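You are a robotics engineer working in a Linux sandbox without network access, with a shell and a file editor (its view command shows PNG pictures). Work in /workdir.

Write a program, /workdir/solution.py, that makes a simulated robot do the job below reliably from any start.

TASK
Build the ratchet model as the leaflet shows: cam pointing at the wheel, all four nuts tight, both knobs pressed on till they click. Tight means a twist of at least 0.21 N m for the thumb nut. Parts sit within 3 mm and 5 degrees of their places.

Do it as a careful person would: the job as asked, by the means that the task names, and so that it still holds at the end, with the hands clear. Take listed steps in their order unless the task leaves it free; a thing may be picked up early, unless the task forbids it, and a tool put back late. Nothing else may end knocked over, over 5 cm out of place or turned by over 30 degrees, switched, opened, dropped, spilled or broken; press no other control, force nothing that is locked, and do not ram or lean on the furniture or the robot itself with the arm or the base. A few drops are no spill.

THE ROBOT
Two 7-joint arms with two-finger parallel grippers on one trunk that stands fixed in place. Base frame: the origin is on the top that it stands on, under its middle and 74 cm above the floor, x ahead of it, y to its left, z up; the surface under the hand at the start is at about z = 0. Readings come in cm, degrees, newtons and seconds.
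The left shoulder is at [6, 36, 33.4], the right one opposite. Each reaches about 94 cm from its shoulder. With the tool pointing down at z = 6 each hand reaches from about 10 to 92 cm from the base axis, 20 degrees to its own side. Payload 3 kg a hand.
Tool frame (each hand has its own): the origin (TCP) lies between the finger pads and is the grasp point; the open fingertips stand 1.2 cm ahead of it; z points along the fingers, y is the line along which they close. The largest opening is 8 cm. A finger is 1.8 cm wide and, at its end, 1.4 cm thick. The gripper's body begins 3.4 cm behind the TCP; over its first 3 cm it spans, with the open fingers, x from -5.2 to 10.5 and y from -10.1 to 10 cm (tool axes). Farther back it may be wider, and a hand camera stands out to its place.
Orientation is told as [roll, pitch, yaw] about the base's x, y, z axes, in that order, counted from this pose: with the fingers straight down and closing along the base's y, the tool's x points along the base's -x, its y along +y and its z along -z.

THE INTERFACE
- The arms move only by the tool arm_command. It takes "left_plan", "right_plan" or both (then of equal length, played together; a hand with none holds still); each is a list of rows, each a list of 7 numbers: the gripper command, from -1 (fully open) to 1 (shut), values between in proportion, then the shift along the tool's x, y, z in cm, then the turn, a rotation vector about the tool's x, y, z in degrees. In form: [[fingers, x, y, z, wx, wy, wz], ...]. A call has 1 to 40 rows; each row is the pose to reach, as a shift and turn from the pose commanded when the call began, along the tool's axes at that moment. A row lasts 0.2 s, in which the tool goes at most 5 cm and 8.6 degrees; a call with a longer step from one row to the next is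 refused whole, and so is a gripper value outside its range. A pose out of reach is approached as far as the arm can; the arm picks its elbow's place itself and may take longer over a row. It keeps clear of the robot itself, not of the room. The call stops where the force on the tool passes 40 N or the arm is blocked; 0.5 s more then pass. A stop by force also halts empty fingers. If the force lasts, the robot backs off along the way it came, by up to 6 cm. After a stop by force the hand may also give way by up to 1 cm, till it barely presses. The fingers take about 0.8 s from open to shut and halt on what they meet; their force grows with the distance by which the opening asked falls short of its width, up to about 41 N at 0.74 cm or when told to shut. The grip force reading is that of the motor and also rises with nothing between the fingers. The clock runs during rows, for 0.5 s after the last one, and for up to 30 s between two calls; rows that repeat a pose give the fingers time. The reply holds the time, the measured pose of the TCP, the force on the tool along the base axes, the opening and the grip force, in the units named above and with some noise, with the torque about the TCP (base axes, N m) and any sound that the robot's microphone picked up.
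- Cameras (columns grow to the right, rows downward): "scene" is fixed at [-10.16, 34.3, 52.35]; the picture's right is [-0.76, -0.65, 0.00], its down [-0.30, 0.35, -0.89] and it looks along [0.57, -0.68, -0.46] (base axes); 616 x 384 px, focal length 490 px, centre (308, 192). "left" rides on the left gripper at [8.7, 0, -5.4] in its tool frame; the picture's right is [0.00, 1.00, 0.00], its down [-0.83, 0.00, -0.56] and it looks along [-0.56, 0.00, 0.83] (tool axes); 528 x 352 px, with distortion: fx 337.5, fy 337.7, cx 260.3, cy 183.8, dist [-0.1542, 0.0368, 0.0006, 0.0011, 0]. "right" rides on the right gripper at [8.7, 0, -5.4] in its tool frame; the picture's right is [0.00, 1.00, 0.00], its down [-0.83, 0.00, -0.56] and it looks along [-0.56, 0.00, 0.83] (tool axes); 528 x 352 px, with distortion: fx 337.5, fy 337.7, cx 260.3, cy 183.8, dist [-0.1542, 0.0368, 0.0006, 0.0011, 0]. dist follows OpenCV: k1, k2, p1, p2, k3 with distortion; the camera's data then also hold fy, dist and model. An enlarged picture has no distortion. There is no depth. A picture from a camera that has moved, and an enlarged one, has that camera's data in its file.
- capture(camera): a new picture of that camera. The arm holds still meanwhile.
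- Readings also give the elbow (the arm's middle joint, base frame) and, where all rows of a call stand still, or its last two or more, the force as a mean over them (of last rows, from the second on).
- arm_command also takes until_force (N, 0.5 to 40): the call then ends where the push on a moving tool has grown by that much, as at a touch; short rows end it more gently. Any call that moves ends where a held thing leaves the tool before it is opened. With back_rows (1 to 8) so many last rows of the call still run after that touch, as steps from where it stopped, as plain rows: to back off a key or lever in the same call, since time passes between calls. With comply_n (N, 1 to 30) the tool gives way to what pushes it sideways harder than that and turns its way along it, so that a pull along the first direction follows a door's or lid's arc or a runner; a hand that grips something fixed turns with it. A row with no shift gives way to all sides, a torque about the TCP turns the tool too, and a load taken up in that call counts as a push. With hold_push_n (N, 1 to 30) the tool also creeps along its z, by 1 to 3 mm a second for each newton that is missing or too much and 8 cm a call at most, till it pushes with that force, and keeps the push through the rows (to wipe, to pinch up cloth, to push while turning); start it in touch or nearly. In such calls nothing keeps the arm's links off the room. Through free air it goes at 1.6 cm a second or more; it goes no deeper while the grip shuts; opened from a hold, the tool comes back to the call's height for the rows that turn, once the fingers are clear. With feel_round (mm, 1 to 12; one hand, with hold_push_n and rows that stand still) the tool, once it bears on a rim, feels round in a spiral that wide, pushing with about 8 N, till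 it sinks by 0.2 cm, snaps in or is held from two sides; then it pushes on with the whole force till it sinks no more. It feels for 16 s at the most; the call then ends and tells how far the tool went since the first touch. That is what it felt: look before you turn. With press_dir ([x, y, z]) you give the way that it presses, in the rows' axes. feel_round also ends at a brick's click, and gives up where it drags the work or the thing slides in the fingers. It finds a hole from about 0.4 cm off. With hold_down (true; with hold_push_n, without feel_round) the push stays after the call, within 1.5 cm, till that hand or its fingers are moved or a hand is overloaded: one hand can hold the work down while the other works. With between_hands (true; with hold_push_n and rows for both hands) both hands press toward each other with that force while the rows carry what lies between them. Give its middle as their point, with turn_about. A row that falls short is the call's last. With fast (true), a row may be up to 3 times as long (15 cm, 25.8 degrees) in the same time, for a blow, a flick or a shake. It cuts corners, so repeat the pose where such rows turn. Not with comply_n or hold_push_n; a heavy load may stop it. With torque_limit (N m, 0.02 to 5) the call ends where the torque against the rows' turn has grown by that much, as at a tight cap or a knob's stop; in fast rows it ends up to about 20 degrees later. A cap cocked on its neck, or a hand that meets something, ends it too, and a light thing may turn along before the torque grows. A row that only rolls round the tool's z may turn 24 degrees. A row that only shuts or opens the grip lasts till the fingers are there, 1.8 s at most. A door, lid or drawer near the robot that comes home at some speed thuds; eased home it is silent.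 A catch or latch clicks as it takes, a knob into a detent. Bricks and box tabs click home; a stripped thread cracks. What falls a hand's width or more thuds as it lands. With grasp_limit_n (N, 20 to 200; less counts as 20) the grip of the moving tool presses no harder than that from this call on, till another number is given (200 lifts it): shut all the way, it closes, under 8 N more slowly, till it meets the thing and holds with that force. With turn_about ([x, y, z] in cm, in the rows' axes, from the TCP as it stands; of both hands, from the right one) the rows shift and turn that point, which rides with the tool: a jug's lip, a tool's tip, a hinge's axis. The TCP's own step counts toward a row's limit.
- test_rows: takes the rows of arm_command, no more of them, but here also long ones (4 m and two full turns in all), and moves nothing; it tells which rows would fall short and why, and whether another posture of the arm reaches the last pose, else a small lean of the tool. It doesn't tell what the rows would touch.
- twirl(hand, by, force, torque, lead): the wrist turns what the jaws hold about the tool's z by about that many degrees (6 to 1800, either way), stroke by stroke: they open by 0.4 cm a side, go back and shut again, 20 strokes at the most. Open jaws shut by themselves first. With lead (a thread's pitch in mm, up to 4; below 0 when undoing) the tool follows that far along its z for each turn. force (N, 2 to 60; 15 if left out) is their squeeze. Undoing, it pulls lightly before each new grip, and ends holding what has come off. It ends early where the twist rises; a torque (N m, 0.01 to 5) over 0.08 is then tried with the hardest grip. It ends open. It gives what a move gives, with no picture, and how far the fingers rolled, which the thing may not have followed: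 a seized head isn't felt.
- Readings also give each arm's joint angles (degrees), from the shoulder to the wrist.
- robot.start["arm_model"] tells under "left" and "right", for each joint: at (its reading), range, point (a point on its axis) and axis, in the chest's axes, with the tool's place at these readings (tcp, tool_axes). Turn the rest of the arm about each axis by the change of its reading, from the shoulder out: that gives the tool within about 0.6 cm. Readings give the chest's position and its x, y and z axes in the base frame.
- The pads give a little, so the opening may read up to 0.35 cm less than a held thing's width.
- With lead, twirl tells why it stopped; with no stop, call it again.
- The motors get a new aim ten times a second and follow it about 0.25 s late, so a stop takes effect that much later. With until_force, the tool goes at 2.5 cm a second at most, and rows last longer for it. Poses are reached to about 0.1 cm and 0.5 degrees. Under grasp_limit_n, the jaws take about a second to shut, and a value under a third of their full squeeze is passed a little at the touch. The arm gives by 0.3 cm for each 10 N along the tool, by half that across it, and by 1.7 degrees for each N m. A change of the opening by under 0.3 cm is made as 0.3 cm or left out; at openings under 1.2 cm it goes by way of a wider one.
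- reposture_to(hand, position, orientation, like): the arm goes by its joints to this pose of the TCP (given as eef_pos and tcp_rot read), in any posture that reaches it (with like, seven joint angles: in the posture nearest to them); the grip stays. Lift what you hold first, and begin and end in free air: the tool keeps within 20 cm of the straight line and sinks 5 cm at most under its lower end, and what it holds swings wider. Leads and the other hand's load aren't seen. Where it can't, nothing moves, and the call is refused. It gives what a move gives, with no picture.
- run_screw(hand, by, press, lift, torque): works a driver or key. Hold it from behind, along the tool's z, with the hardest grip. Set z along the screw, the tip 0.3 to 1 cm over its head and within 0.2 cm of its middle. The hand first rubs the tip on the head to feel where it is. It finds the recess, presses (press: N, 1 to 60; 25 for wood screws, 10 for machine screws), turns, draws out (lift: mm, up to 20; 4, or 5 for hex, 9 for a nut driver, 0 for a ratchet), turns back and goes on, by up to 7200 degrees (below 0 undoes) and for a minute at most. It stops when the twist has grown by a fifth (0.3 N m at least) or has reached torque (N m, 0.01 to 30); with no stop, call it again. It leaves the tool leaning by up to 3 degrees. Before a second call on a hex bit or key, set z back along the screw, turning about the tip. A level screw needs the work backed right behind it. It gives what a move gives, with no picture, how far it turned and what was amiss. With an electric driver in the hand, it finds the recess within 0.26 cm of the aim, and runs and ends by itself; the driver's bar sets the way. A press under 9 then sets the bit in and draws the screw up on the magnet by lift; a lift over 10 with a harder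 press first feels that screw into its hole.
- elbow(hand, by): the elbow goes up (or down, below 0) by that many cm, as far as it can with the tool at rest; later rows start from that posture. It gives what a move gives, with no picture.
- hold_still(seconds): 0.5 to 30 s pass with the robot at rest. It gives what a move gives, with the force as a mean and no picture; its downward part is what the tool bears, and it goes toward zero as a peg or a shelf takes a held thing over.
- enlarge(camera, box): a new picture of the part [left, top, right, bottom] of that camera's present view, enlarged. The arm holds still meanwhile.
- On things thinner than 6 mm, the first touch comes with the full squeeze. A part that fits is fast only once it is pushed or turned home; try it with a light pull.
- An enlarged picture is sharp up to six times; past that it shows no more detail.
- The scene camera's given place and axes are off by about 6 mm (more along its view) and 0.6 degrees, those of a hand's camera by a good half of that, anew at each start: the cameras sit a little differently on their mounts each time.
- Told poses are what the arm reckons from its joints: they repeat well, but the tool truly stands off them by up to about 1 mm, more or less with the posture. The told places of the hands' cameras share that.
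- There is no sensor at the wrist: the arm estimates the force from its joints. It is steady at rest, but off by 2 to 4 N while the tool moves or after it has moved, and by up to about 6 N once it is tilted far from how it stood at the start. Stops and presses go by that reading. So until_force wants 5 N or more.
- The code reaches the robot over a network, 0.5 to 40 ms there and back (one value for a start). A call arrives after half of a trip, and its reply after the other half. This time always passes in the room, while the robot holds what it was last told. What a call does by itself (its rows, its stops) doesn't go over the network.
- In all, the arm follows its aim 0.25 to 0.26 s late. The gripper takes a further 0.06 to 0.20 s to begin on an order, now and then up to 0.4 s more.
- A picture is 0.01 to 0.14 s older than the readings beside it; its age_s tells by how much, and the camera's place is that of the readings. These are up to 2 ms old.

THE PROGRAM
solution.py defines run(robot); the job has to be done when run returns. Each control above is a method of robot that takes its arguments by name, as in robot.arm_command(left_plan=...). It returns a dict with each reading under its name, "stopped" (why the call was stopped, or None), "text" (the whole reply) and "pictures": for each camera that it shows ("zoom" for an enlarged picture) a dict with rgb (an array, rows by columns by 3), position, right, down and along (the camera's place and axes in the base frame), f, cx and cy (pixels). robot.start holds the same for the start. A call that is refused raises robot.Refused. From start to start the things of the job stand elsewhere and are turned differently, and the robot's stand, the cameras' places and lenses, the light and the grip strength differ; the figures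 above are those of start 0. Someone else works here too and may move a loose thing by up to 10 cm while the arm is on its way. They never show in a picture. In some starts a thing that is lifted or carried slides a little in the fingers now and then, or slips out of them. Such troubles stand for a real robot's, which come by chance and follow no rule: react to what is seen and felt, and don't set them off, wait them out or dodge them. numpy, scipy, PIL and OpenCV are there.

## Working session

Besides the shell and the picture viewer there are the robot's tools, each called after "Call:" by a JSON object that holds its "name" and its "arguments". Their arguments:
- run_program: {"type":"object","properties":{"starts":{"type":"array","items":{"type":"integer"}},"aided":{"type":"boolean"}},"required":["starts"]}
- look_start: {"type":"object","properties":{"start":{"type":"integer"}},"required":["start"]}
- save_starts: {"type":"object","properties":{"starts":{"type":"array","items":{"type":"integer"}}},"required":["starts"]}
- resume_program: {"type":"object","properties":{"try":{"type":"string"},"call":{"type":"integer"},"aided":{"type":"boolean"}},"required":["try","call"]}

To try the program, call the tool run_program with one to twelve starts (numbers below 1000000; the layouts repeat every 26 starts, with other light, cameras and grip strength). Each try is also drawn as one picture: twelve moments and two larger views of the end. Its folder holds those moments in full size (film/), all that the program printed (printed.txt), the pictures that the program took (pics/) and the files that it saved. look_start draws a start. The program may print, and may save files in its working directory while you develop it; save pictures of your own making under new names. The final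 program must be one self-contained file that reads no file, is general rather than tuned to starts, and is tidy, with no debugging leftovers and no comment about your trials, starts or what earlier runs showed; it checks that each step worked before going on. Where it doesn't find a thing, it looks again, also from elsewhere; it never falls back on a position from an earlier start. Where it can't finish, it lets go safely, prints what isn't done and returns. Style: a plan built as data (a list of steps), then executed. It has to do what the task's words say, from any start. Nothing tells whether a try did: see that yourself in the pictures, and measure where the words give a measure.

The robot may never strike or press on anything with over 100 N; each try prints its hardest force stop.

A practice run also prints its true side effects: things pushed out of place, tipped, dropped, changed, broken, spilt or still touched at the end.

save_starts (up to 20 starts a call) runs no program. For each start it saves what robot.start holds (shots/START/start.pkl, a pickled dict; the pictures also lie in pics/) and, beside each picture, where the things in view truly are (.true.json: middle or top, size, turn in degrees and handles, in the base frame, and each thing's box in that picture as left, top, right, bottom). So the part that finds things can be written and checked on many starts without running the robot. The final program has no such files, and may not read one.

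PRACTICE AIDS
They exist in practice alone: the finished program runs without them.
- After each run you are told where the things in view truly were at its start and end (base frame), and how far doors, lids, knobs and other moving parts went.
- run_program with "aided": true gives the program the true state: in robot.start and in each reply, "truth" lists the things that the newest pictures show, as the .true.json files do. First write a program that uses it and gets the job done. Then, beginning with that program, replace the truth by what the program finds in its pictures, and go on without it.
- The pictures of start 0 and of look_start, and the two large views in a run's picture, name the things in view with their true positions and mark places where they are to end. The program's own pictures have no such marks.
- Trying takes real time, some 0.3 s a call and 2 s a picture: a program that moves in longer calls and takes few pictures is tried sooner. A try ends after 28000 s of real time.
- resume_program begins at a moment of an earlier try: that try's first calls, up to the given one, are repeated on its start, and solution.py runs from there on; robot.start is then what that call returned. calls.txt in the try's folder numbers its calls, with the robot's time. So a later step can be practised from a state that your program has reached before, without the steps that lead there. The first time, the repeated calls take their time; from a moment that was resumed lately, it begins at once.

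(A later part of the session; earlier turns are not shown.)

Call:
{"name": "run_program", "arguments": {"starts": [130,131,132,133,134,135,136,137,138,139,140,141]}}

```text
start 130: the program ran to its end; ended at 1615 s after 1221 calls; force stops 5, the hardest at 40 N; side effects: none; picture: runs/093_start130/film.png
truly, at the start (base frame, cm): ratchet model base middle [33.4, -42.2, 3.7], turned -89.0 degrees; wide bronze bush middle [19.8, -37.3, 0.5], turned -49.0 degrees; toothed ratchet wheel middle [27.8, -16.1, 2.5], turned 102.0 degrees; green model pawl middle [27.2, -77.3, 1.1], turned 55.0 degrees; red model pawl middle [33.8, -71.2, 1.1], turned -111.0 degrees; yellow selector cam middle [12.8, -13.1, 2.9], turned -138.0 degrees; black spring block middle [55.3, -72.3, 1.1], turned 177.0 degrees; black spring block middle [47.4, -42.3, 1.1], turned 41.0 degrees; cover spacer middle [22.4, -54.4, 1.9], turned 57.0 degrees; cover spacer middle [63.8, -71.9, 1.9], turned -97.0 degrees; cover spacer middle [11.2, -66.9, 1.9], turned 141.0 degrees; cover spacer middle [22.0, -73.1, 1.9], turned 87.0 degrees; clear model cover middle [42.5, -17.0, 1.2], turned -90.0 degrees; thumb nut middle [29.7, -57.6, 0.8], turned 49.0 degrees; thumb nut middle [42.6, -64.1, 0.8], turned -23.0 degrees; thumb nut middle [33.8, -63.1, 0.8], turned -111.0 degrees
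truly, at the end (base frame, cm): ratchet model base middle [34.8, -41.2, 3.7], turned -95.0 degrees; toothed ratchet wheel middle [35.1, -37.4, 5.1], turned -74.0 degrees; green model pawl middle [37.5, -44.0, 2.7], turned -95.0 degrees; red model pawl middle [31.5, -43.5, 2.7], turned -95.0 degrees; yellow selector cam middle [34.5, -43.6, 4.5], turned -96.0 degrees; black spring block middle [39.4, -43.4, 2.7], turned -95.0 degrees; black spring block middle [29.9, -42.5, 2.7], turned 85.0 degrees; cover spacer middle [39.9, -50.7, 3.5], turned -64.0 degrees; cover spacer middle [41.6, -32.8, 3.5], turned 51.0 degrees; cover spacer middle [29.7, -31.7, 3.5], turned 119.0 degrees; cover spacer middle [28.0, -49.5, 3.5], turned 8.0 degrees; clear model cover middle [34.7, -41.2, 6.5], turned -95.0 degrees; thumb nut middle [39.9, -50.7, 6.6], turned 31.0 degrees; thumb nut middle [29.7, -31.6, 6.6], turned 131.0 degrees; thumb nut middle [28.0, -49.6, 6.6], turned 77.0 degrees; thumb nut middle [41.6, -32.8, 6.6], turned 159.0 degrees
put the cam between the pawls, pointing at the wheel: the cam stands otherwise than was thought
The ratchet model is built.

start 131: the program ran to its end; ended at 1724 s after 1317 calls; force stops 6, the hardest at 40 N; side effects: none; picture: runs/093_start131/film.png
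truly, at the start (base frame, cm): ratchet model base middle [26.9, -39.1, 3.7], turned -13.0 degrees; wide bronze bush middle [17.1, -7.4, 0.5], turned 21.0 degrees; toothed ratchet wheel middle [20.2, -21.3, 2.5], turned -66.0 degrees; green model pawl middle [40.4, -70.6, 1.1], turned -73.0 degrees; red model pawl middle [26.5, -59.3, 1.1], turned 6.0 degrees; yellow selector cam middle [24.7, -5.3, 2.9], turned -147.0 degrees; black spring block middle [29.8, -71.7, 1.1], turned 155.0 degrees; cover spacer middle [44.9, -60.1, 1.9], turned -53.0 degrees; cover spacer middle [38.7, -80.4, 1.9], turned -79.0 degrees; cover spacer middle [40.7, -59.5, 1.9], turned -35.0 degrees; cover spacer middle [45.9, -77.0, 1.9], turned 61.0 degrees; clear model cover middle [39.6, -12.6, 1.2], turned -71.0 degrees; thumb nut middle [41.6, -53.2, 0.8], turned -100.0 degrees; thumb nut middle [34.9, -55.8, 0.8], turned 79.0 degrees; thumb nut middle [34.8, -63.5, 0.8], turned -102.0 degrees; thumb nut middle [24.6, -70.9, 0.8], turned -88.0 degrees
truly, at the end (base frame, cm): ratchet model base middle [38.3, -38.1, 3.7], turned -12.0 degrees; toothed ratchet wheel middle [34.6, -37.2, 5.1], turned -29.0 degrees; green model pawl middle [41.5, -35.6, 2.7], turned -13.0 degrees; red model pawl middle [40.2, -41.5, 2.7], turned -13.0 degrees; yellow selector cam middle [40.7, -38.6, 4.5], turned -12.0 degrees; black spring block middle [41.0, -33.7, 2.7], turned -11.0 degrees; black spring block middle [39.0, -43.1, 2.7], turned 168.0 degrees; cover spacer middle [48.4, -34.0, 3.5], turned -42.0 degrees; cover spacer middle [30.7, -30.3, 3.5], turned -40.0 degrees; cover spacer middle [45.8, -45.8, 3.5], turned 167.0 degrees; cover spacer middle [28.3, -42.1, 3.5], turned -148.0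 degrees; clear model cover middle [38.4, -38.1, 6.5], turned -12.0 degrees; thumb nut middle [48.4, -34.1, 6.6], turned 121.0 degrees; thumb nut middle [45.8, -45.8, 6.6], turned 143.0 degrees; thumb nut middle [28.2, -42.0, 6.6], turned 83.0 degrees; thumb nut middle [30.8, -30.3, 6.6], turned 115.0 degrees
put the wheel on the bush: the right hand fell short
put the green pawl on its pin: the green pawl is not between the fingers
put the cam between the pawls, pointing at the wheel: the cam slipped out of the fingers
The ratchet model is built.

start 132: the program ran to its end; ended at 1741 s after 1287 calls; force stops 3, the hardest at 40 N; side effects: none; picture: runs/093_start132/film.png
truly, at the start (base frame, cm): ratchet model base middle [22.5, -36.0, 3.7], turned 83.0 degrees; wide bronze bush middle [27.8, -18.7, 0.5], turned 30.0 degrees; toothed ratchet wheel middle [16.4, -11.6, 2.5], turned 52.0 degrees; green model pawl middle [56.8, -65.0, 1.1], turned 47.0 degrees; red model pawl middle [36.5, -45.9, 1.1], turned -133.0 degrees; yellow selector cam middle [25.9, -6.3, 2.9], turned 65.0 degrees; black spring block middle [44.9, -43.7, 1.1], turned 135.0 degrees; black spring block middle [20.7, -58.0, 1.1], turned 62.0 degrees; cover spacer middle [45.3, -70.4, 1.9], turned 12.0 degrees; cover spacer middle [16.3, -50.3, 1.9], turned -62.0 degrees; cover spacer middle [29.4, -58.3, 1.9], turned -65.0 degrees; cover spacer middle [65.3, -63.2, 1.9], turned 17.0 degrees; clear model cover middle [42.3, -5.2, 1.2], turned -96.0 degrees; thumb nut middle [38.3, -33.2, 0.8], turned 87.0 degrees; thumb nut middle [39.0, -53.5, 0.8], turned -110.0 degrees; thumb nut middle [34.6, -61.7, 0.8], turned -4.0 degrees
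truly, at the end (base frame, cm): ratchet model base middle [33.8, -28.0, 3.7], turned 94.0 degrees; toothed ratchet wheel middle [34.1, -31.8, 5.1], turned 14.0 degrees; green model pawl middle [30.5, -25.6, 2.7], turned 93.0 degrees; red model pawl middle [36.5, -25.2, 2.7], turned 93.0 degrees; yellow selector cam middle [33.7, -25.5, 4.5], turned 94.0 degrees; black spring block middle [38.4, -25.8, 2.7], turned -86.0 degrees; black spring block middle [28.8, -26.6, 2.7], turned 95.0 degrees; cover spacer middle [40.5, -36.5, 3.5], turned -98.0 degrees; cover spacer middle [27.1, -19.5, 3.5], turned -14.0 degrees; cover spacer middle [39.1, -18.5, 3.5], turned 19.0 degrees; cover spacer middle [28.5, -37.4, 3.5], turned -22.0 degrees; clear model cover middle [33.7, -28.1, 6.5], turned 95.0 degrees; thumb nut middle [40.5, -36.5, 6.6], turned -19.0 degrees; thumb nut middle [27.1, -19.5, 6.6], turned 174.0 degrees; thumb nut middle [39.1, -18.5, 6.6], turned 93.0 degrees; thumb nut middle [28.5, -37.4, 6.6], turned 84.0 degrees
The ratchet model is built.

start 133: the program ran to its end; ended at 1644 s after 1176 calls; force stops 4, the hardest at 40 N; side effects: none; picture: runs/093_start133/film.png
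truly, at the start (base frame, cm): ratchet model base middle [20.2, -15.2, 3.7], turned 79.0 degrees; wide bronze bush middle [16.4, 7.9, 0.5], turned -19.0 degrees; toothed ratchet wheel middle [24.5, 4.6, 2.5], turned -82.0 degrees; green model pawl middle [18.3, -44.6, 1.1], turned 122.0 degrees; red model pawl middle [32.4, -59.4, 1.1], turned 23.0 degrees; yellow selector cam middle [26.8, 14.3, 2.9], turned -147.0 degrees; black spring block middle [50.5, -47.8, 1.1], turned 176.0 degrees; cover spacer middle [24.5, -33.4, 1.9], turned 79.0 degrees; cover spacer middle [37.4, -24.4, 1.9], turned 142.0 degrees; cover spacer middle [35.7, -35.2, 1.9], turned -161.0 degrees; cover spacer middle [43.1, -25.5, 1.9], turned 43.0 degrees; clear model cover middle [40.0, -1.6, 1.2], turned -93.0 degrees; thumb nut middle [43.5, -30.5, 0.8], turned -13.0 degrees; thumb nut middle [43.7, -39.3, 0.8], turned -18.0 degrees; thumb nut middle [26.8, -52.1, 0.8], turned -127.0 degrees; thumb nut middle [39.8, -53.1, 0.8], turned -118.0 degrees
truly, at the end (base frame, cm): ratchet model base middle [21.8, -8.5, 3.7], turned 61.0 degrees; toothed ratchet wheel middle [19.9, -11.8, 5.1], turned -35.0 degrees; green model pawl middle [20.4, -4.7, 2.7], turned 61.0 degrees; red model pawl middle [25.6, -7.7, 2.7], turned 61.0 degrees; yellow selector cam middle [22.9, -6.3, 4.5], turned 60.0 degrees; black spring block middle [26.8, -9.2, 2.7], turned -119.0 degrees; black spring block middle [18.4, -4.6, 2.7], turned 61.0 degrees; cover spacer middle [22.7, -19.2, 3.5], turned -44.0 degrees; cover spacer middle [20.9, 2.3, 3.5], turned 69.0 degrees; cover spacer middle [12.2, -13.5, 3.5], turned 134.0 degrees; cover spacer middle [31.4, -3.5, 3.5], turned 109.0 degrees; clear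 model cover middle [21.7, -8.4, 6.5], turned 61.0 degrees; thumb nut middle [20.9, 2.3, 6.6], turned -106.0 degrees; thumb nut middle [31.4, -3.5, 6.6], turned -21.0 degrees; thumb nut middle [22.6, -19.3, 6.6], turned -95.0 degrees; thumb nut middle [12.2, -13.4, 6.6], turned 107.0 degrees
The ratchet model is built.

start 134: the program ran to its end; ended at 1376 s after 1052 calls; force stops 4, the hardest at 40 N; side effects: none; picture: runs/093_start134/film.png
truly, at the start (base frame, cm): ratchet model base middle [32.5, -52.0, 3.7], turned -90.0 degrees; wide bronze bush middle [20.2, -50.5, 0.5], turned -37.0 degrees; toothed ratchet wheel middle [26.4, -29.3, 2.5], turned -162.0 degrees; green model pawl middle [14.0, -56.1, 1.1], turned -18.0 degrees; red model pawl middle [17.2, -67.0, 1.1], turned -139.0 degrees; yellow selector cam middle [24.9, -17.5, 2.9], turned 125.0 degrees; black spring block middle [30.6, -78.5, 1.1], turned 15.0 degrees; black spring block middle [16.1, -74.2, 1.1], turned -32.0 degrees; cover spacer middle [36.7, -65.3, 1.9], turned -30.0 degrees; cover spacer middle [17.3, -80.8, 1.9], turned -102.0 degrees; cover spacer middle [46.3, -65.7, 1.9], turned -147.0 degrees; cover spacer middle [25.3, -69.6, 1.9], turned -145.0 degrees; clear model cover middle [42.0, -23.5, 1.2], turned -89.0 degrees; thumb nut middle [39.6, -70.8, 0.8], turned -134.0 degrees; thumb nut middle [52.4, -76.5, 0.8], turned -79.0 degrees; thumb nut middle [46.6, -70.8, 0.8], turned 132.0 degrees
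truly, at the end (base frame, cm): ratchet model base middle [34.5, -51.5, 3.7], turned -99.0 degrees; toothed ratchet wheel middle [35.1, -47.7, 5.1], turned -27.0 degrees; green model pawl middle [37.0, -54.5, 2.7], turned -98.0 degrees; red model pawl middle [31.1, -53.5, 2.7], turned -98.0 degrees; yellow selector cam middle [34.1, -53.9, 4.5], turned -99.0 degrees; black spring block middle [38.9, -53.9, 2.7], turned -99.0 degrees; black spring block middle [29.5, -52.5, 2.7], turned 82.0 degrees; cover spacer middle [39.1, -61.3, 3.5], turned -32.0 degrees; cover spacer middle [41.8, -43.4, 3.5], turned 63.0 degrees; clear model cover middle [34.4, -51.4, 6.5], turned -99.0 degrees; thumb nut middle [39.1, -61.3, 6.6], turned -119.0 degrees; thumb nut middle [41.8, -43.5, 6.6], turned 176.0 degrees; thumb nut middle [29.9, -41.6, 6.6], turned 31.0 degrees; thumb nut middle [27.2, -59.4, 6.6], turned -118.0 degrees; big purple knob middle [35.1, -47.7, 7.7], turned -152.0 degrees; small yellow knob middle [34.0, -54.4, 7.2], turned -29.0 degrees
The ratchet model is built.

start 135: the program ran to its end; ended at 1698 s after 1197 calls; force stops 5, the hardest at 40 N; side effects: none; picture: runs/093_start135/film.png
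truly, at the start (base frame, cm): ratchet model base middle [19.7, -15.9, 3.7], turned -173.0 degrees; wide bronze bush middle [8.7, 0.5, 0.5], turned 148.0 degrees; toothed ratchet wheel middle [19.4, 1.4, 2.5], turned 130.0 degrees; green model pawl middle [42.5, -15.9, 1.1], turned 175.0 degrees; red model pawl middle [28.1, -43.1, 1.1], turned 41.0 degrees; yellow selector cam middle [29.6, 4.9, 2.9], turned -69.0 degrees; black spring block middle [47.2, -30.1, 1.1], turned -46.0 degrees; black spring block middle [51.5, -45.1, 1.1], turned 101.0 degrees; cover spacer middle [19.5, -27.4, 1.9], turned -64.0 degrees; cover spacer middle [39.6, -46.7, 1.9], turned 59.0 degrees; cover spacer middle [37.2, -9.5, 1.9], turned -109.0 degrees; cover spacer middle [34.4, -35.6, 1.9], turned -15.0 degrees; clear model cover middle [42.7, 14.7, 1.2], turned -89.0 degrees; thumb nut middle [31.3, -30.8, 0.8], turned 89.0 degrees; thumb nut middle [41.2, -33.1, 0.8], turned 139.0 degrees; thumb nut middle [22.9, -32.8, 0.8], turned -138.0 degrees
truly, at the end (base frame, cm): ratchet model base middle [25.6, -9.8, 3.7], turned 167.0 degrees; toothed ratchet wheel middle [29.3, -10.7, 5.1], turned 24.0 degrees; green model pawl middle [22.4, -12.1, 2.7], turned 168.0 degrees; red model pawl middle [23.7, -6.3, 2.7], turned 167.0 degrees; yellow selector cam middle [23.2, -9.3, 4.5], turned 167.0 degrees; black spring block middle [22.7, -14.1, 2.7], turned 167.0 degrees; black spring block middle [24.9, -4.8, 2.7], turned -13.0 degrees; cover spacer middle [35.7, -6.0, 3.5], turned -19.0 degrees; clear model cover middle [25.6, -9.8, 6.5], turned 166.0 degrees; thumb nut middle [18.2, -1.9, 6.6], turned -92.0 degrees; thumb nut middle [35.7, -6.0, 6.6], turned 130.0 degrees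; thumb nut middle [15.4, -13.6, 6.6], turned -14.0 degrees; thumb nut middle [33.0, -17.7, 6.6], turned -90.0 degrees; big purple knob middle [29.3, -10.7, 7.7], turned 36.0 degrees; small yellow knob middle [22.6, -9.2, 7.2], turned 62.0 degrees
put the thumb nut on stud 2: the right arm was stopped on its way
The ratchet model is built.

start 136: the program ran to its end; ended at 1745 s after 1258 calls; force stops 6, the hardest at 40 N; side effects: none; picture: runs/093_start136/film.png
truly, at the start (base frame, cm): ratchet model base middle [30.6, -32.1, 3.7], turned -89.0 degrees; wide bronze bush middle [13.6, -18.0, 0.5], turned 12.0 degrees; toothed ratchet wheel middle [26.0, -2.5, 2.5], turned -85.0 degrees; green model pawl middle [21.7, -48.4, 1.1], turned -63.0 degrees; yellow selector cam middle [15.4, 3.0, 2.9], turned 174.0 degrees; black spring block middle [12.5, -25.6, 1.1], turned -33.0 degrees; black spring block middle [44.8, -54.1, 1.1], turned -91.0 degrees; cover spacer middle [49.3, -40.1, 1.9], turned -38.0 degrees; cover spacer middle [37.0, -52.3, 1.9], turned 155.0 degrees; cover spacer middle [46.5, -48.6, 1.9], turned -125.0 degrees; clear model cover middle [41.5, -5.8, 1.2], turned -93.0 degrees; thumb nut middle [28.6, -46.3, 0.8], turned -105.0 degrees; thumb nut middle [35.8, -47.6, 0.8], turned -137.0 degrees; thumb nut middle [38.9, -60.6, 0.8], turned 134.0 degrees; thumb nut middle [45.6, -66.4, 0.8], turned -56.0 degrees; big purple knob middle [47.8, -29.1, 1.6], turned 131.0 degrees
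truly, at the end (base frame, cm): ratchet model base middle [35.9, -30.7, 3.7], turned -94.0 degrees; toothed ratchet wheel middle [36.2, -26.9, 5.1], turned 152.0 degrees; green model pawl middle [38.7, -33.5, 2.7], turned -93.0 degrees; red model pawl middle [32.8, -33.1, 2.7], turned -94.0 degrees; yellow selector cam middle [35.7, -33.1, 4.5], turned -92.0 degrees; black spring block middle [31.0, -32.2, 2.7], turned 86.0 degrees; black spring block middle [40.6, -32.8, 2.7], turned -93.0 degrees; cover spacer middle [30.5, -21.3, 3.5], turned -54.0 degrees; cover spacer middle [41.3, -40.0, 3.5], turned -58.0 degrees; cover spacer middle [42.5, -22.1, 3.5], turned 74.0 degrees; cover spacer middle [29.4, -39.2, 3.5], turned 11.0 degrees; clear model cover middle [36.0, -30.7, 6.5], turned -94.0 degrees; thumb nut middle [29.3, -39.2, 6.6], turned -164.0 degrees; thumb nut middle [41.3, -40.0, 6.6], turned -128.0 degrees; thumb nut middle [30.5, -21.3, 6.6], turned 139.0 degrees; thumb nut middle [42.5, -22.1, 6.6], turned -138.0 degrees
put the green pawl on its pin: the green pawl slipped out of the fingers
put the cam between the pawls, pointing at the wheel: the cam slipped out of the fingers
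put the thumb nut on stud 3: the thumb nut slipped out of the fingers
The ratchet model is built.

start 137: the program ran to its end; ended at 1658 s after 1229 calls; force stops 10, the hardest at 40 N; side effects: none; picture: runs/093_start137/film.png
truly, at the start (base frame, cm): ratchet model base middle [30.5, -10.0, 3.7], turned -91.0 degrees; wide bronze bush middle [20.0, -26.0, 0.5], turned 1.0 degrees; toothed ratchet wheel middle [18.9, 9.6, 2.5], turned -116.0 degrees; green model pawl middle [32.1, -34.5, 1.1], turned -17.0 degrees; red model pawl middle [49.4, -37.2, 1.1], turned -95.0 degrees; yellow selector cam middle [27.6, 26.4, 2.9], turned -44.0 degrees; black spring block middle [17.6, -3.6, 1.1], turned -136.0 degrees; black spring block middle [11.6, -15.3, 1.1], turned 71.0 degrees; cover spacer middle [39.8, -40.1, 1.9], turned -46.0 degrees; cover spacer middle [42.2, -20.1, 1.9], turned -131.0 degrees; cover spacer middle [43.3, -9.1, 1.9], turned -157.0 degrees; cover spacer middle [26.8, -25.6, 1.9], turned -16.0 degrees; clear model cover middle [43.0, 14.5, 1.2], turned -94.0 degrees; thumb nut middle [43.9, -30.0, 0.8], turned -27.0 degrees; thumb nut middle [24.8, -34.6, 0.8], turned -146.0 degrees; thumb nut middle [36.3, -27.6, 0.8], turned 66.0 degrees
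truly, at the end (base frame, cm): ratchet model base middle [30.2, -9.9, 3.7], turned -94.0 degrees; toothed ratchet wheel middle [30.5, -6.2, 5.1], turned 119.0 degrees; green model pawl middle [32.9, -12.8, 2.7], turned -94.0 degrees; red model pawl middle [26.9, -12.3, 2.7], turned -93.0 degrees; yellow selector cam middle [30.0, -12.4, 4.5], turned -93.0 degrees; black spring block middle [34.8, -12.1, 2.7], turned -94.0 degrees; black spring block middle [25.2, -11.4, 2.7], turned 86.0 degrees; cover spacer middle [36.8, -1.5, 3.5], turned -72.0 degrees; cover spacer middle [35.5, -19.3, 3.5], turned 14.0 degrees; clear model cover middle [30.1, -10.0, 6.5], turned -94.0 degrees; thumb nut middle [24.9, -0.5, 6.6], turned -97.0 degrees; thumb nut middle [23.5, -18.4, 6.6], turned -130.0 degrees; thumb nut middle [35.4, -19.4, 6.6], turned 31.0 degrees; thumb nut middle [36.9, -1.4, 6.6], turned -69.0 degrees; big purple knob middle [30.5, -6.2, 7.7], turned 153.0 degrees; small yellow knob middle [30.0, -12.9, 7.2], turned 30.0 degrees
put the cam between the pawls, pointing at the wheel: the cam slipped out of the fingers
put the spring block beside the red pawl: the spring block is not between the fingers
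put the thumb nut on stud 2: reposture_to was refused: it found no way there; nothing moved
put the thumb nut on stud 2: reposture_to was refused: it found no way there; nothing moved
The ratchet model is built.

start 138: the program ran to its end; ended at 1672 s after 1200 calls; force stops 7, the hardest at 40 N; side effects: none; picture: runs/093_start138/film.png
truly, at the start (base frame, cm): ratchet model base middle [32.9, -9.8, 3.7], turned -86.0 degrees; wide bronze bush middle [15.8, 21.4, 0.5], turned 2.0 degrees; toothed ratchet wheel middle [26.4, 10.9, 2.5], turned 77.0 degrees; green model pawl middle [19.6, -1.1, 1.1], turned -166.0 degrees; red model pawl middle [29.0, -36.9, 1.1], turned 89.0 degrees; yellow selector cam middle [21.2, 21.2, 2.9], turned 48.0 degrees; black spring block middle [19.0, -23.0, 1.1], turned -9.0 degrees; black spring block middle [21.6, -37.4, 1.1], turned -100.0 degrees; cover spacer middle [58.9, -42.5, 1.9], turned 153.0 degrees; cover spacer middle [48.0, -43.5, 1.9], turned -60.0 degrees; cover spacer middle [56.8, -48.5, 1.9], turned 101.0 degrees; cover spacer middle [36.9, -26.0, 1.9], turned -52.0 degrees; clear model cover middle [41.2, 14.5, 1.2], turned -94.0 degrees; thumb nut middle [46.6, -17.4, 0.8], turned -130.0 degrees; thumb nut middle [30.4, -26.5, 0.8], turned 165.0 degrees; thumb nut middle [34.6, -35.9, 0.8], turned -41.0 degrees
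truly, at the end (base frame, cm): ratchet model base middle [32.6, -9.5, 3.7], turned -89.0 degrees; toothed ratchet wheel middle [32.6, -5.7, 5.1], turned 13.0 degrees; green model pawl middle [35.7, -12.0, 2.7], turned -89.0 degrees; red model pawl middle [29.7, -12.1, 2.7], turned -89.0 degrees; yellow selector cam middle [32.7, -11.9, 4.5], turned -88.0 degrees; black spring block middle [37.5, -11.2, 2.7], turned -89.0 degrees; black spring block middle [27.9, -11.3, 2.7], turned 91.0 degrees; cover spacer middle [26.5, -0.5, 3.5], turned -14.0 degrees; cover spacer middle [38.5, -0.4, 3.5], turned 68.0 degrees; cover spacer middle [38.8, -18.3, 3.5], turned -4.0 degrees; clear model cover middle [32.5, -9.4, 6.5], turned -89.0 degrees; thumb nut middle [38.8, -18.4, 6.6], turned -12.0 degrees; thumb nut middle [26.8, -18.6, 6.6], turned 131.0 degrees; thumb nut middle [26.5, -0.6, 6.6], turned -104.0 degrees; thumb nut middle [38.5, -0.4, 6.6], turned 105.0 degrees; big purple knob middle [32.6, -5.7, 7.7], turned -173.0 degrees
put the spring block beside the red pawl: reposture_to was refused: it found no way there; nothing moved
put the thumb nut on stud 4: the thumb nut slipped out of the fingers
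The ratchet model is built.

start 139: the program ran to its end; ended at 1501 s after 1088 calls; force stops 3, the hardest at 40 N; side effects: none; picture: runs/093_start139/film.png
truly, at the start (base frame, cm): ratchet model base middle [27.1, -20.8, 3.7], turned 173.0 degrees; wide bronze bush middle [13.6, 5.0, 0.5], turned -83.0 degrees; toothed ratchet wheel middle [6.9, -10.5, 2.5], turned 9.0 degrees; green model pawl middle [26.0, -35.0, 1.1], turned 83.0 degrees; red model pawl middle [28.0, -47.9, 1.1], turned -117.0 degrees; yellow selector cam middle [22.6, 5.2, 2.9], turned 34.0 degrees; black spring block middle [17.4, -43.3, 1.1], turned -93.0 degrees; black spring block middle [43.2, -47.7, 1.1], turned 134.0 degrees; cover spacer middle [41.1, -55.2, 1.9], turned 2.0 degrees; cover spacer middle [52.6, -60.1, 1.9], turned 110.0 degrees; cover spacer middle [42.1, -40.3, 1.9], turned 157.0 degrees; clear model cover middle [39.5, 4.9, 1.2], turned -100.0 degrees; thumb nut middle [31.1, -35.0, 0.8], turned -24.0 degrees; thumb nut middle [40.7, -35.3, 0.8], turned 171.0 degrees; thumb nut middle [37.3, -41.8, 0.8], turned 113.0 degrees; thumb nut middle [37.6, -49.2, 0.8], turned 31.0 degrees
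truly, at the end (base frame, cm): ratchet model base middle [30.3, -16.8, 3.7], turned 145.0 degrees; toothed ratchet wheel middle [33.4, -19.0, 5.1], turned 87.0 degrees; green model pawl middle [26.4, -17.8, 2.7], turned 146.0 degrees; red model pawl middle [29.9, -12.9, 2.7], turned 145.0 degrees; yellow selector cam middle [28.3, -15.4, 4.5], turned 145.0 degrees; black spring block middle [31.5, -11.9, 2.7], turned -35.0 degrees; black spring block middle [26.1, -19.8, 2.7], turned 145.0 degrees; cover spacer middle [26.4, -6.7, 3.5], turned -102.0 degrees; cover spacer middle [41.1, -17.0, 3.5], turned -106.0 degrees; cover spacer middle [34.3, -26.9, 3.5], turned -30.0 degrees; cover spacer middle [19.4, -16.6, 3.5], turned 117.0 degrees; clear model cover middle [30.3, -16.8, 6.5], turned 146.0 degrees; thumb nut middle [19.5, -16.6, 6.6], turned 87.0 degrees; thumb nut middle [26.3, -6.7, 6.6], turned -22.0 degrees; thumb nut middle [41.1, -17.0, 6.6], turned 79.0 degrees; thumb nut middle [34.2, -26.9, 6.6], turned -44.0 degrees
The ratchet model is built.

start 140: the program ran to its end; ended at 794 s after 637 calls; force stops 0; side effects: none; picture: runs/093_start140/film.png
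truly, at the start (base frame, cm): ratchet model base middle [22.4, -16.1, 3.7], turned 77.0 degrees; wide bronze bush middle [24.4, 0.3, 0.5], turned 171.0 degrees; toothed ratchet wheel middle [20.5, 8.9, 2.5], turned 114.0 degrees; green model pawl middle [27.4, -42.8, 1.1], turned 7.0 degrees; red model pawl middle [22.9, -37.1, 1.1], turned -164.0 degrees; yellow selector cam middle [13.8, 18.7, 2.9], turned -94.0 degrees; black spring block middle [15.3, -44.3, 1.1], turned -3.0 degrees; black spring block middle [49.7, -40.6, 1.1], turned -147.0 degrees; cover spacer middle [47.5, -4.8, 1.9], turned 37.0 degrees; cover spacer middle [31.6, 2.0, 1.9], turned -172.0 degrees; cover spacer middle [39.4, -15.7, 1.9], turned -42.0 degrees; cover spacer middle [41.4, -39.2, 1.9], turned -135.0 degrees; clear model cover middle [42.5, 13.0, 1.2], turned -90.0 degrees; thumb nut middle [32.5, -31.6, 0.8], turned -81.0 degrees; thumb nut middle [45.8, -31.2, 0.8], turned -87.0 degrees; thumb nut middle [35.9, -40.9, 0.8], turned -83.0 degrees
truly, at the end (base frame, cm): ratchet model base middle [22.4, -16.1, 3.7], turned 77.0 degrees; toothed ratchet wheel middle [21.6, -19.8, 5.1], turned 172.0 degrees; green model pawl middle [20.0, -12.8, 2.7], turned 77.0 degrees; red model pawl middle [26.0, -14.2, 2.7], turned 78.0 degrees; yellow selector cam middle [23.0, -13.7, 4.5], turned 78.0 degrees; black spring block middle [14.8, -42.3, 1.5], turned -38.0 degrees; black spring block middle [49.7, -40.6, 1.1], turned -147.0 degrees; cover spacer middle [47.5, -4.8, 1.9], turned 37.0 degrees; cover spacer middle [31.6, 2.0, 1.9], turned -172.0 degrees; cover spacer middle [39.4, -15.7, 1.9], turned -42.0 degrees; cover spacer middle [41.4, -39.2, 1.9], turned -135.0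 degrees; clear model cover middle [42.5, 13.0, 1.2], turned -90.0 degrees; thumb nut middle [32.5, -31.6, 0.8], turned -81.0 degrees; thumb nut middle [45.8, -31.2, 0.8], turned -87.0 degrees; thumb nut middle [35.9, -40.9, 0.8], turned -83.0 degrees; thumb nut middle [27.9, -48.1, 0.8], turned 51.0 degrees
put the cam between the pawls, pointing at the wheel: the cam stands otherwise than was thought
put the spring block beside the green pawl: the spring block slipped out of the fingers
put the spring block beside the green pawl: the spring block cannot be brought to its place
put the spring block beside the green pawl: the spring block cannot be brought to its place
put the spring block beside the green pawl: the spring block cannot be brought to its place
put the spring block beside the green pawl: the spring block cannot be brought to its place
put the spring block beside the green pawl: the spring block cannot be brought to its place
put the spring block beside the green pawl: the spring block cannot be brought to its place
put the spring block beside the green pawl: the spring block cannot be brought to its place
put the spring block beside the green pawl: the spring block cannot be brought to its place
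put the spring block beside the green pawl: the spring block cannot be brought to its place
put the spring block beside the green pawl: the spring block cannot be brought to its place
put the spring block beside the green pawl: the spring block cannot be brought to its place
Not done: put the spring block beside the green pawl; put the spring block beside the red pawl; make room for the spacers; put the spacer on stud 1; put the spacer on stud 2; put the spacer on stud 3; put the spacer on stud 4; put the cover on the spacers; make room for the nuts; put the thumb nut on stud 1; tighten nut 1; put the thumb nut on stud 2; tighten nut 2; put the thumb nut on stud 3; tighten nut 3; put the thumb nut on stud 4; tighten nut 4; put the yellow knob on its shaft; press the yellow knob on; put the purple knob on its shaft; press the purple knob on; see that the cam points at the wheel; take the hands clear.

start 141: the program ran to its end; ended at 1865 s after 1356 calls; force stops 5, the hardest at 40 N; side effects: none; picture: runs/093_start141/film.png
truly, at the start (base frame, cm): ratchet model base middle [32.5, -17.0, 3.7], turned -90.0 degrees; wide bronze bush middle [18.1, -31.5, 0.5], turned -69.0 degrees; toothed ratchet wheel middle [16.4, -8.5, 2.5], turned -53.0 degrees; red model pawl middle [35.7, -45.9, 1.1], turned 12.0 degrees; yellow selector cam middle [14.5, 15.2, 2.9], turned -45.0 degrees; black spring block middle [34.3, -53.0, 1.1], turned -86.0 degrees; black spring block middle [18.5, -26.1, 1.1], turned -112.0 degrees; cover spacer middle [14.2, -19.8, 1.9], turned 128.0 degrees; cover spacer middle [23.3, -37.4, 1.9], turned 91.0 degrees; cover spacer middle [43.6, -21.6, 1.9], turned -67.0 degrees; cover spacer middle [25.9,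 -44.4, 1.9], turned -167.0 degrees; clear model cover middle [36.4, 8.8, 1.2], turned -92.0 degrees; thumb nut middle [30.0, -34.7, 0.8], turned -118.0 degrees; thumb nut middle [47.4, -40.4, 0.8], turned -60.0 degrees; thumb nut middle [37.4, -37.0, 0.8], turned -110.0 degrees; thumb nut middle [50.1, -55.7, 0.8], turned -59.0 degrees
truly, at the end (base frame, cm): ratchet model base middle [32.5, -17.0, 3.7], turned -93.0 degrees; toothed ratchet wheel middle [32.7, -13.2, 5.1], turned -176.0 degrees; green model pawl middle [35.4, -19.7, 2.7], turned -91.0 degrees; red model pawl middle [29.4, -19.5, 2.7], turned -92.0 degrees; yellow selector cam middle [32.4, -19.5, 4.5], turned -91.0 degrees; black spring block middle [27.7, -18.6, 2.7], turned 87.0 degrees; black spring block middle [37.2, -19.0, 2.7], turned -92.0 degrees; cover spacer middle [26.2, -25.7, 3.5], turned 116.0 degrees; cover spacer middle [38.9, -8.3, 3.5], turned 33.0 degrees; cover spacer middle [38.1, -26.3, 3.5], turned -121.0 degrees; cover spacer middle [26.9, -7.8, 3.5], turned -64.0 degrees; clear model cover middle [32.5, -17.0, 6.5], turned -93.0 degrees; thumb nut middle [26.9, -7.8, 6.6], turned -13.0 degrees; thumb nut middle [26.1, -25.7, 6.6], turned 157.0 degrees; thumb nut middle [38.1, -26.3, 6.6], turned -143.0 degrees; thumb nut middle [38.9, -8.3, 6.6], turned 45.0 degrees
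put the bush on the main post: the spring block is not where it was
The ratchet model is built.
```

```bash
cd /workdir; cmp solution.py dev/final_b.py && echo same; cat dev/overturn.py | head -40; ls runs/093_start140/pics | grep png | tail -40 | tr '\n' ' '; python3 - <<'EOF'
import glob,cv2,numpy as np
fs=sorted(glob.glob('runs/093_start140/pics/*.png'))[-12:]
ims=[cv2.putText(cv2.resize(cv2.imread(f),(396,264)),f[-12:-9],(4,20),0,.6,(0,255,255),2) for f in fs]
cv2.imwrite('v/m140.png',np.vstack([np.hstack(ims[i:i+4]) for i in range(0,12,4)]))
EOF
```

```text
same
import pickle,glob,sys,numpy as np
w=lambda d:(d+180)%360-180
for f in sorted(sum((glob.glob(f'/workdir/runs/{p}*/log.pkl') for p in sys.argv[1:]),[])):
    d=pickle.load(open(f,'rb')); up={}; down={}
    for e in d['log']:
        T=e['truth']; b=[t for t in T if 'model base' in t['name']] or [t for t in T if 'model cover' in t['name'] and t['centre'][2]>5]
        if not b: continue
        b=b[0]; a=np.radians(b['yaw']); R=np.array([[np.cos(a),np.sin(a)],[-np.sin(a),np.cos(a)]])
        for t in T:
            if 'nut' in t['name'] and 6.3<t['centre'][2]<7.6:
                p=R@(np.array(t['centre'][:2])-b['centre'][:2])
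                if abs(abs(p[0])-9)<.4 and abs(abs(p[1])-6)<.4:
                    k=tuple(np.sign(p)); y=t['yaw']-b['yaw']
                    if t['centre'][2]>7.25: up[k]=y
                    elif t['centre'][2]<6.7: down[k]=y
    print(f[14:25],[int(w(up[k]-down[k])) for k in up if k in down])
602_zoom.png 603_zoom.png 606_zoom.png 609_zoom.png 612_zoom.png 615_zoom.png 619_zoom.png 623_zoom.png 626_zoom.png 627_zoom.png 628_zoom.png 629_zoom.png 630_zoom.png 631_zoom.png 636_zoom.png 637_zoom.png 638_zoom.png 639_zoom.png 642_zoom.png 645_zoom.png 650_zoom.png 653_zoom.png 654_zoom.png 655_zoom.png 656_zoom.png 657_zoom.png 658_zoom.png 663_zoom.png 664_zoom.png 665_zoom.png 666_zoom.png 669_zoom.png 672_zoom.png 675_zoom.png 679_zoom.png 680_zoom.png 681_zoom.png 682_zoom.png 683_zoom.png 684_zoom.png 
```

View /workdir/v/m140.png

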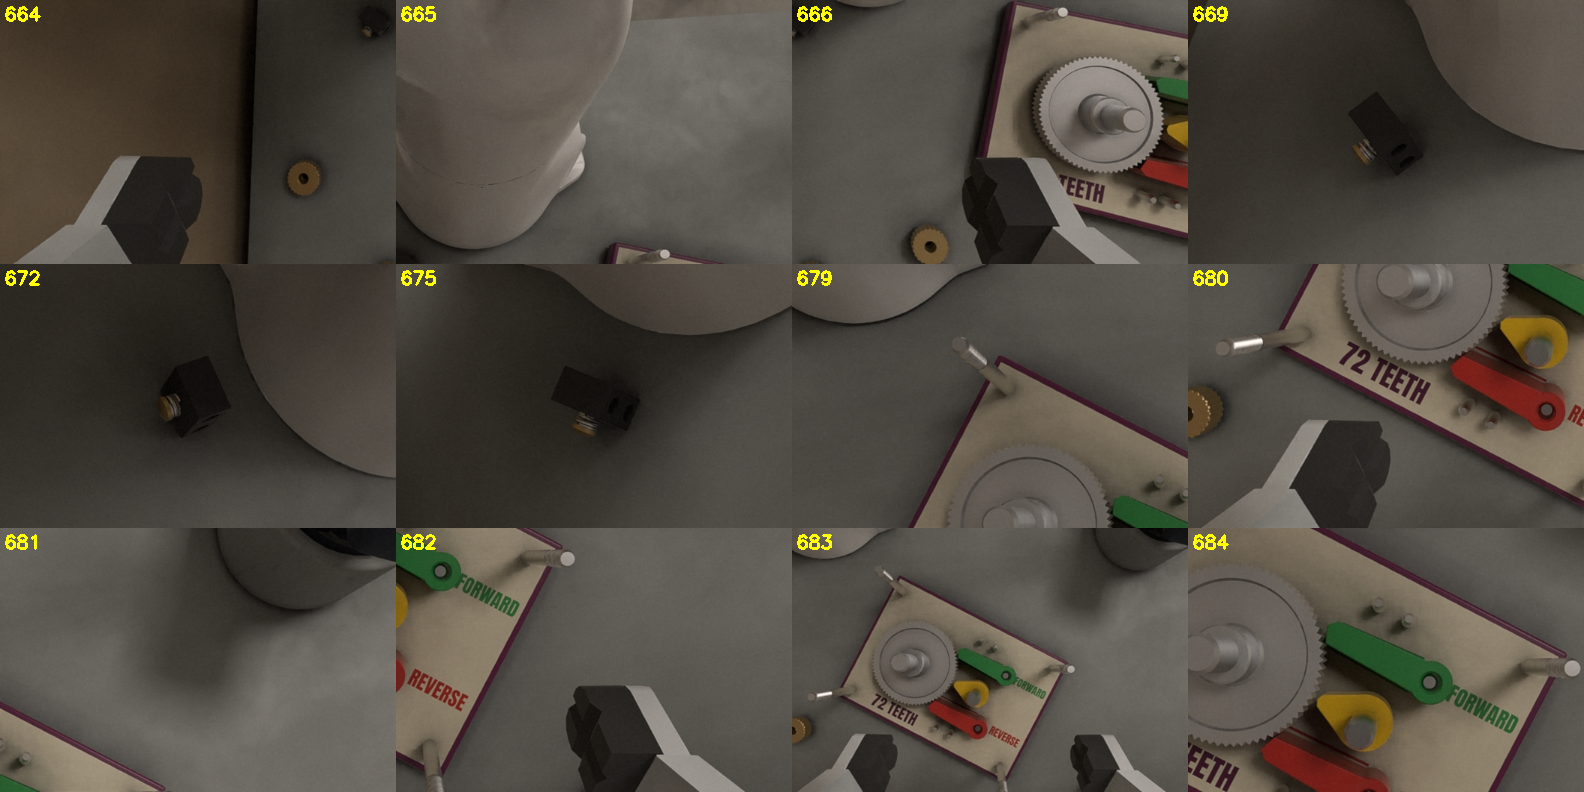

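```bash
cd /workdir; ls runs/093_start130/film; python3 - <<'EOF'
import glob,cv2,numpy as np
ims=[]
for s in range(130,142):
    if s==140: continue
    f=sorted(glob.glob(f'runs/093_start{s}/pics/*_zoom.png'))[-2]
    im=cv2.imread(f); im=np.clip(im*(120/im.mean()),0,255).astype('u1')
    ims.append(cv2.putText(cv2.resize(im,(480,320)),str(s),(4,24),0,.8,(0,0,255),2))
ims.append(ims[0]*0)
cv2.imwrite('v/m093.png',np.vstack([np.hstack(ims[i:i+4]) for i in range(0,12,4)]))
EOF
grep -n "def rightings" -B2 -A42 src/8_planner.py; grep -n "def slides" -A32 src/8_planner.py
```

```text
00_0s.png
01_43s.png
02_82s.png
03_139s.png
04_227s.png
05_392s.png
06_540s.png
07_748s.png
08_923s.png
09_1137s.png
10_1330s.png
11_1615s.png
211-                yield from (Way(arm, self.thing, take, put, rough=True) for put in itertools.islice(puts, 1))
212-
213:    def rightings(self, arms):
214-        """Holds that take a toppled thing to a free spot and turn it towards upright, or at least get it out."""
215-        frame, spots = self.thing.frame, list(self.free_spots(arms))
216-        tilt = tilt_of(frame)
217-        if tilt < 35:
218-            yield from self.ways(arms, frame, [upright(*spot, yaw) for spot in spots[:3] for yaw in range(0, 360, 60)])
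219-        if tilt < 150:
220-            heading = np.degrees(np.arctan2(frame[1, 2], frame[0, 2]))
221-            yield from self.rough_ways(arms, spots, (heading, heading + 180), min(tilt, 90))
222-        else:
223-            headings = yaw_of(frame) + np.arange(90, 450, 180 if self.kind.closing else 5)
224-            yield from self.rough_ways(arms, spots, headings, 90)
225-        yield from self.rough_ways(arms, spots)
226-
227-    def slides(self, arms, count=1500):
228-        """Ways to reach into a corner, set one open finger on the thing and draw it out.
229-
230-        Each is the arm, its approach outside the corner, and the shift from there to the thing."""
231-        random, centre, lift = self.room.random, self.thing.centre, np.array([0, 0, 7.0])
232-        shifts = np.array([7 * turn("z", heading)[:, 0] for heading in range(0, 360, 10)])
233-        to_robot = np.min([length((centre + shifts)[:, :2] - foot) for foot in [(0, 0), *SHOULDERS.values()]], 0)
234-        shifts = shifts[np.argsort(-to_robot.clip(None, 24) - self.room.to_walls(centre + shifts).clip(None, 12))[:8]]
235-        shares = np.linspace(0.25, 1, 4)[:, None]
236-        shifts = [shift for shift in shifts if self.clears(shares * shift)]
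237-        top = (*centre[:2], carry(self.thing.frame, self.kind.corners)[:, 2].max())
238-        for arm, _ in itertools.product(arms, range(60)):
239-            axes = turn("yxz", random.uniform((-15, -11, 0), (15, 11, 360), (count, 3))) @ FINGERS_DOWN
240-            tips = random.uniform((-0.6, 4.3, FINGERTIP), (0.6, 4.9, FINGERTIP), (count, 3))
241-            tips[::2, 1] *= -1
242-            tools = pose(top, axes) @ pose(-tips)
243-            tools = tools[(lowest_of_hand(tools) > 0.4) & (self.hand_costs(tools, OPEN) < np.inf)]
244-            for tool in tools[:10]:
245-                joints = arm.chain.postures(tool)
246-                joints = joints[arm.roomy(joints)]
247-                for shift in shifts if len(joints) else ():
248-                    path, possible = arm.chain.follow(joints, shift)
249-                    hovers, costs = arm.rises(path[-1], lift)
250-                    gaps = arm.gap(path, working=True, other=arm.other.rest).min(0) * possible * (costs < np.inf)
251-                    best, way_out = gaps.argmax(), np.vstack([shares * shift, shift + shares * lift])
252-                    if gaps[best] > 0.3 and self.hand_costs(pose(way_out) @ tool, OPEN).max() < np.inf:
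253-                        outside = Approach(pose(shift) @ tool, path[-1, best], hovers[best], lift, OPEN, -gaps[best])
254-                        yield arm, outside, -shift
255-
227:    def slides(self, arms, count=1500):
228-        """Ways to reach into a corner, set one open finger on the thing and draw it out.
229-
230-        Each is the arm, its approach outside the corner, and the shift from there to the thing."""
231-        random, centre, lift = self.room.random, self.thing.centre, np.array([0, 0, 7.0])
232-        shifts = np.array([7 * turn("z", heading)[:, 0] for heading in range(0, 360, 10)])
233-        to_robot = np.min([length((centre + shifts)[:, :2] - foot) for foot in [(0, 0), *SHOULDERS.values()]], 0)
234-        shifts = shifts[np.argsort(-to_robot.clip(None, 24) - self.room.to_walls(centre + shifts).clip(None, 12))[:8]]
235-        shares = np.linspace(0.25, 1, 4)[:, None]
236-        shifts = [shift for shift in shifts if self.clears(shares * shift)]
237-        top = (*centre[:2], carry(self.thing.frame, self.kind.corners)[:, 2].max())
238-        for arm, _ in itertools.product(arms, range(60)):
239-            axes = turn("yxz", random.uniform((-15, -11, 0), (15, 11, 360), (count, 3))) @ FINGERS_DOWN
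240-            tips = random.uniform((-0.6, 4.3, FINGERTIP), (0.6, 4.9, FINGERTIP), (count, 3))
241-            tips[::2, 1] *= -1
242-            tools = pose(top, axes) @ pose(-tips)
243-            tools = tools[(lowest_of_hand(tools) > 0.4) & (self.hand_costs(tools, OPEN) < np.inf)]
244-            for tool in tools[:10]:
245-                joints = arm.chain.postures(tool)
246-                joints = joints[arm.roomy(joints)]
247-                for shift in shifts if len(joints) else ():
248-                    path, possible = arm.chain.follow(joints, shift)
249-                    hovers, costs = arm.rises(path[-1], lift)
250-                    gaps = arm.gap(path, working=True, other=arm.other.rest).min(0) * possible * (costs < np.inf)
251-                    best, way_out = gaps.argmax(), np.vstack([shares * shift, shift + shares * lift])
252-                    if gaps[best] > 0.3 and self.hand_costs(pose(way_out) @ tool, OPEN).max() < np.inf:
253-                        outside = Approach(pose(shift) @ tool, path[-1, best], hovers[best], lift, OPEN, -gaps[best])
254-                        yield arm, outside, -shift
255-
256-    def free_spots(self, arms, reserved=False):
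257-        """Places on the table with room for the thing and for a hand, the most open one first."""
258-        heights = np.maximum(self.room.heights([self.thing]), reserved * np.float32(BASE.height))
259-        clear, open_above = (ndimage.distance_transform_edt(heights <= limit) * CELL for limit in (0, 4.5))
```

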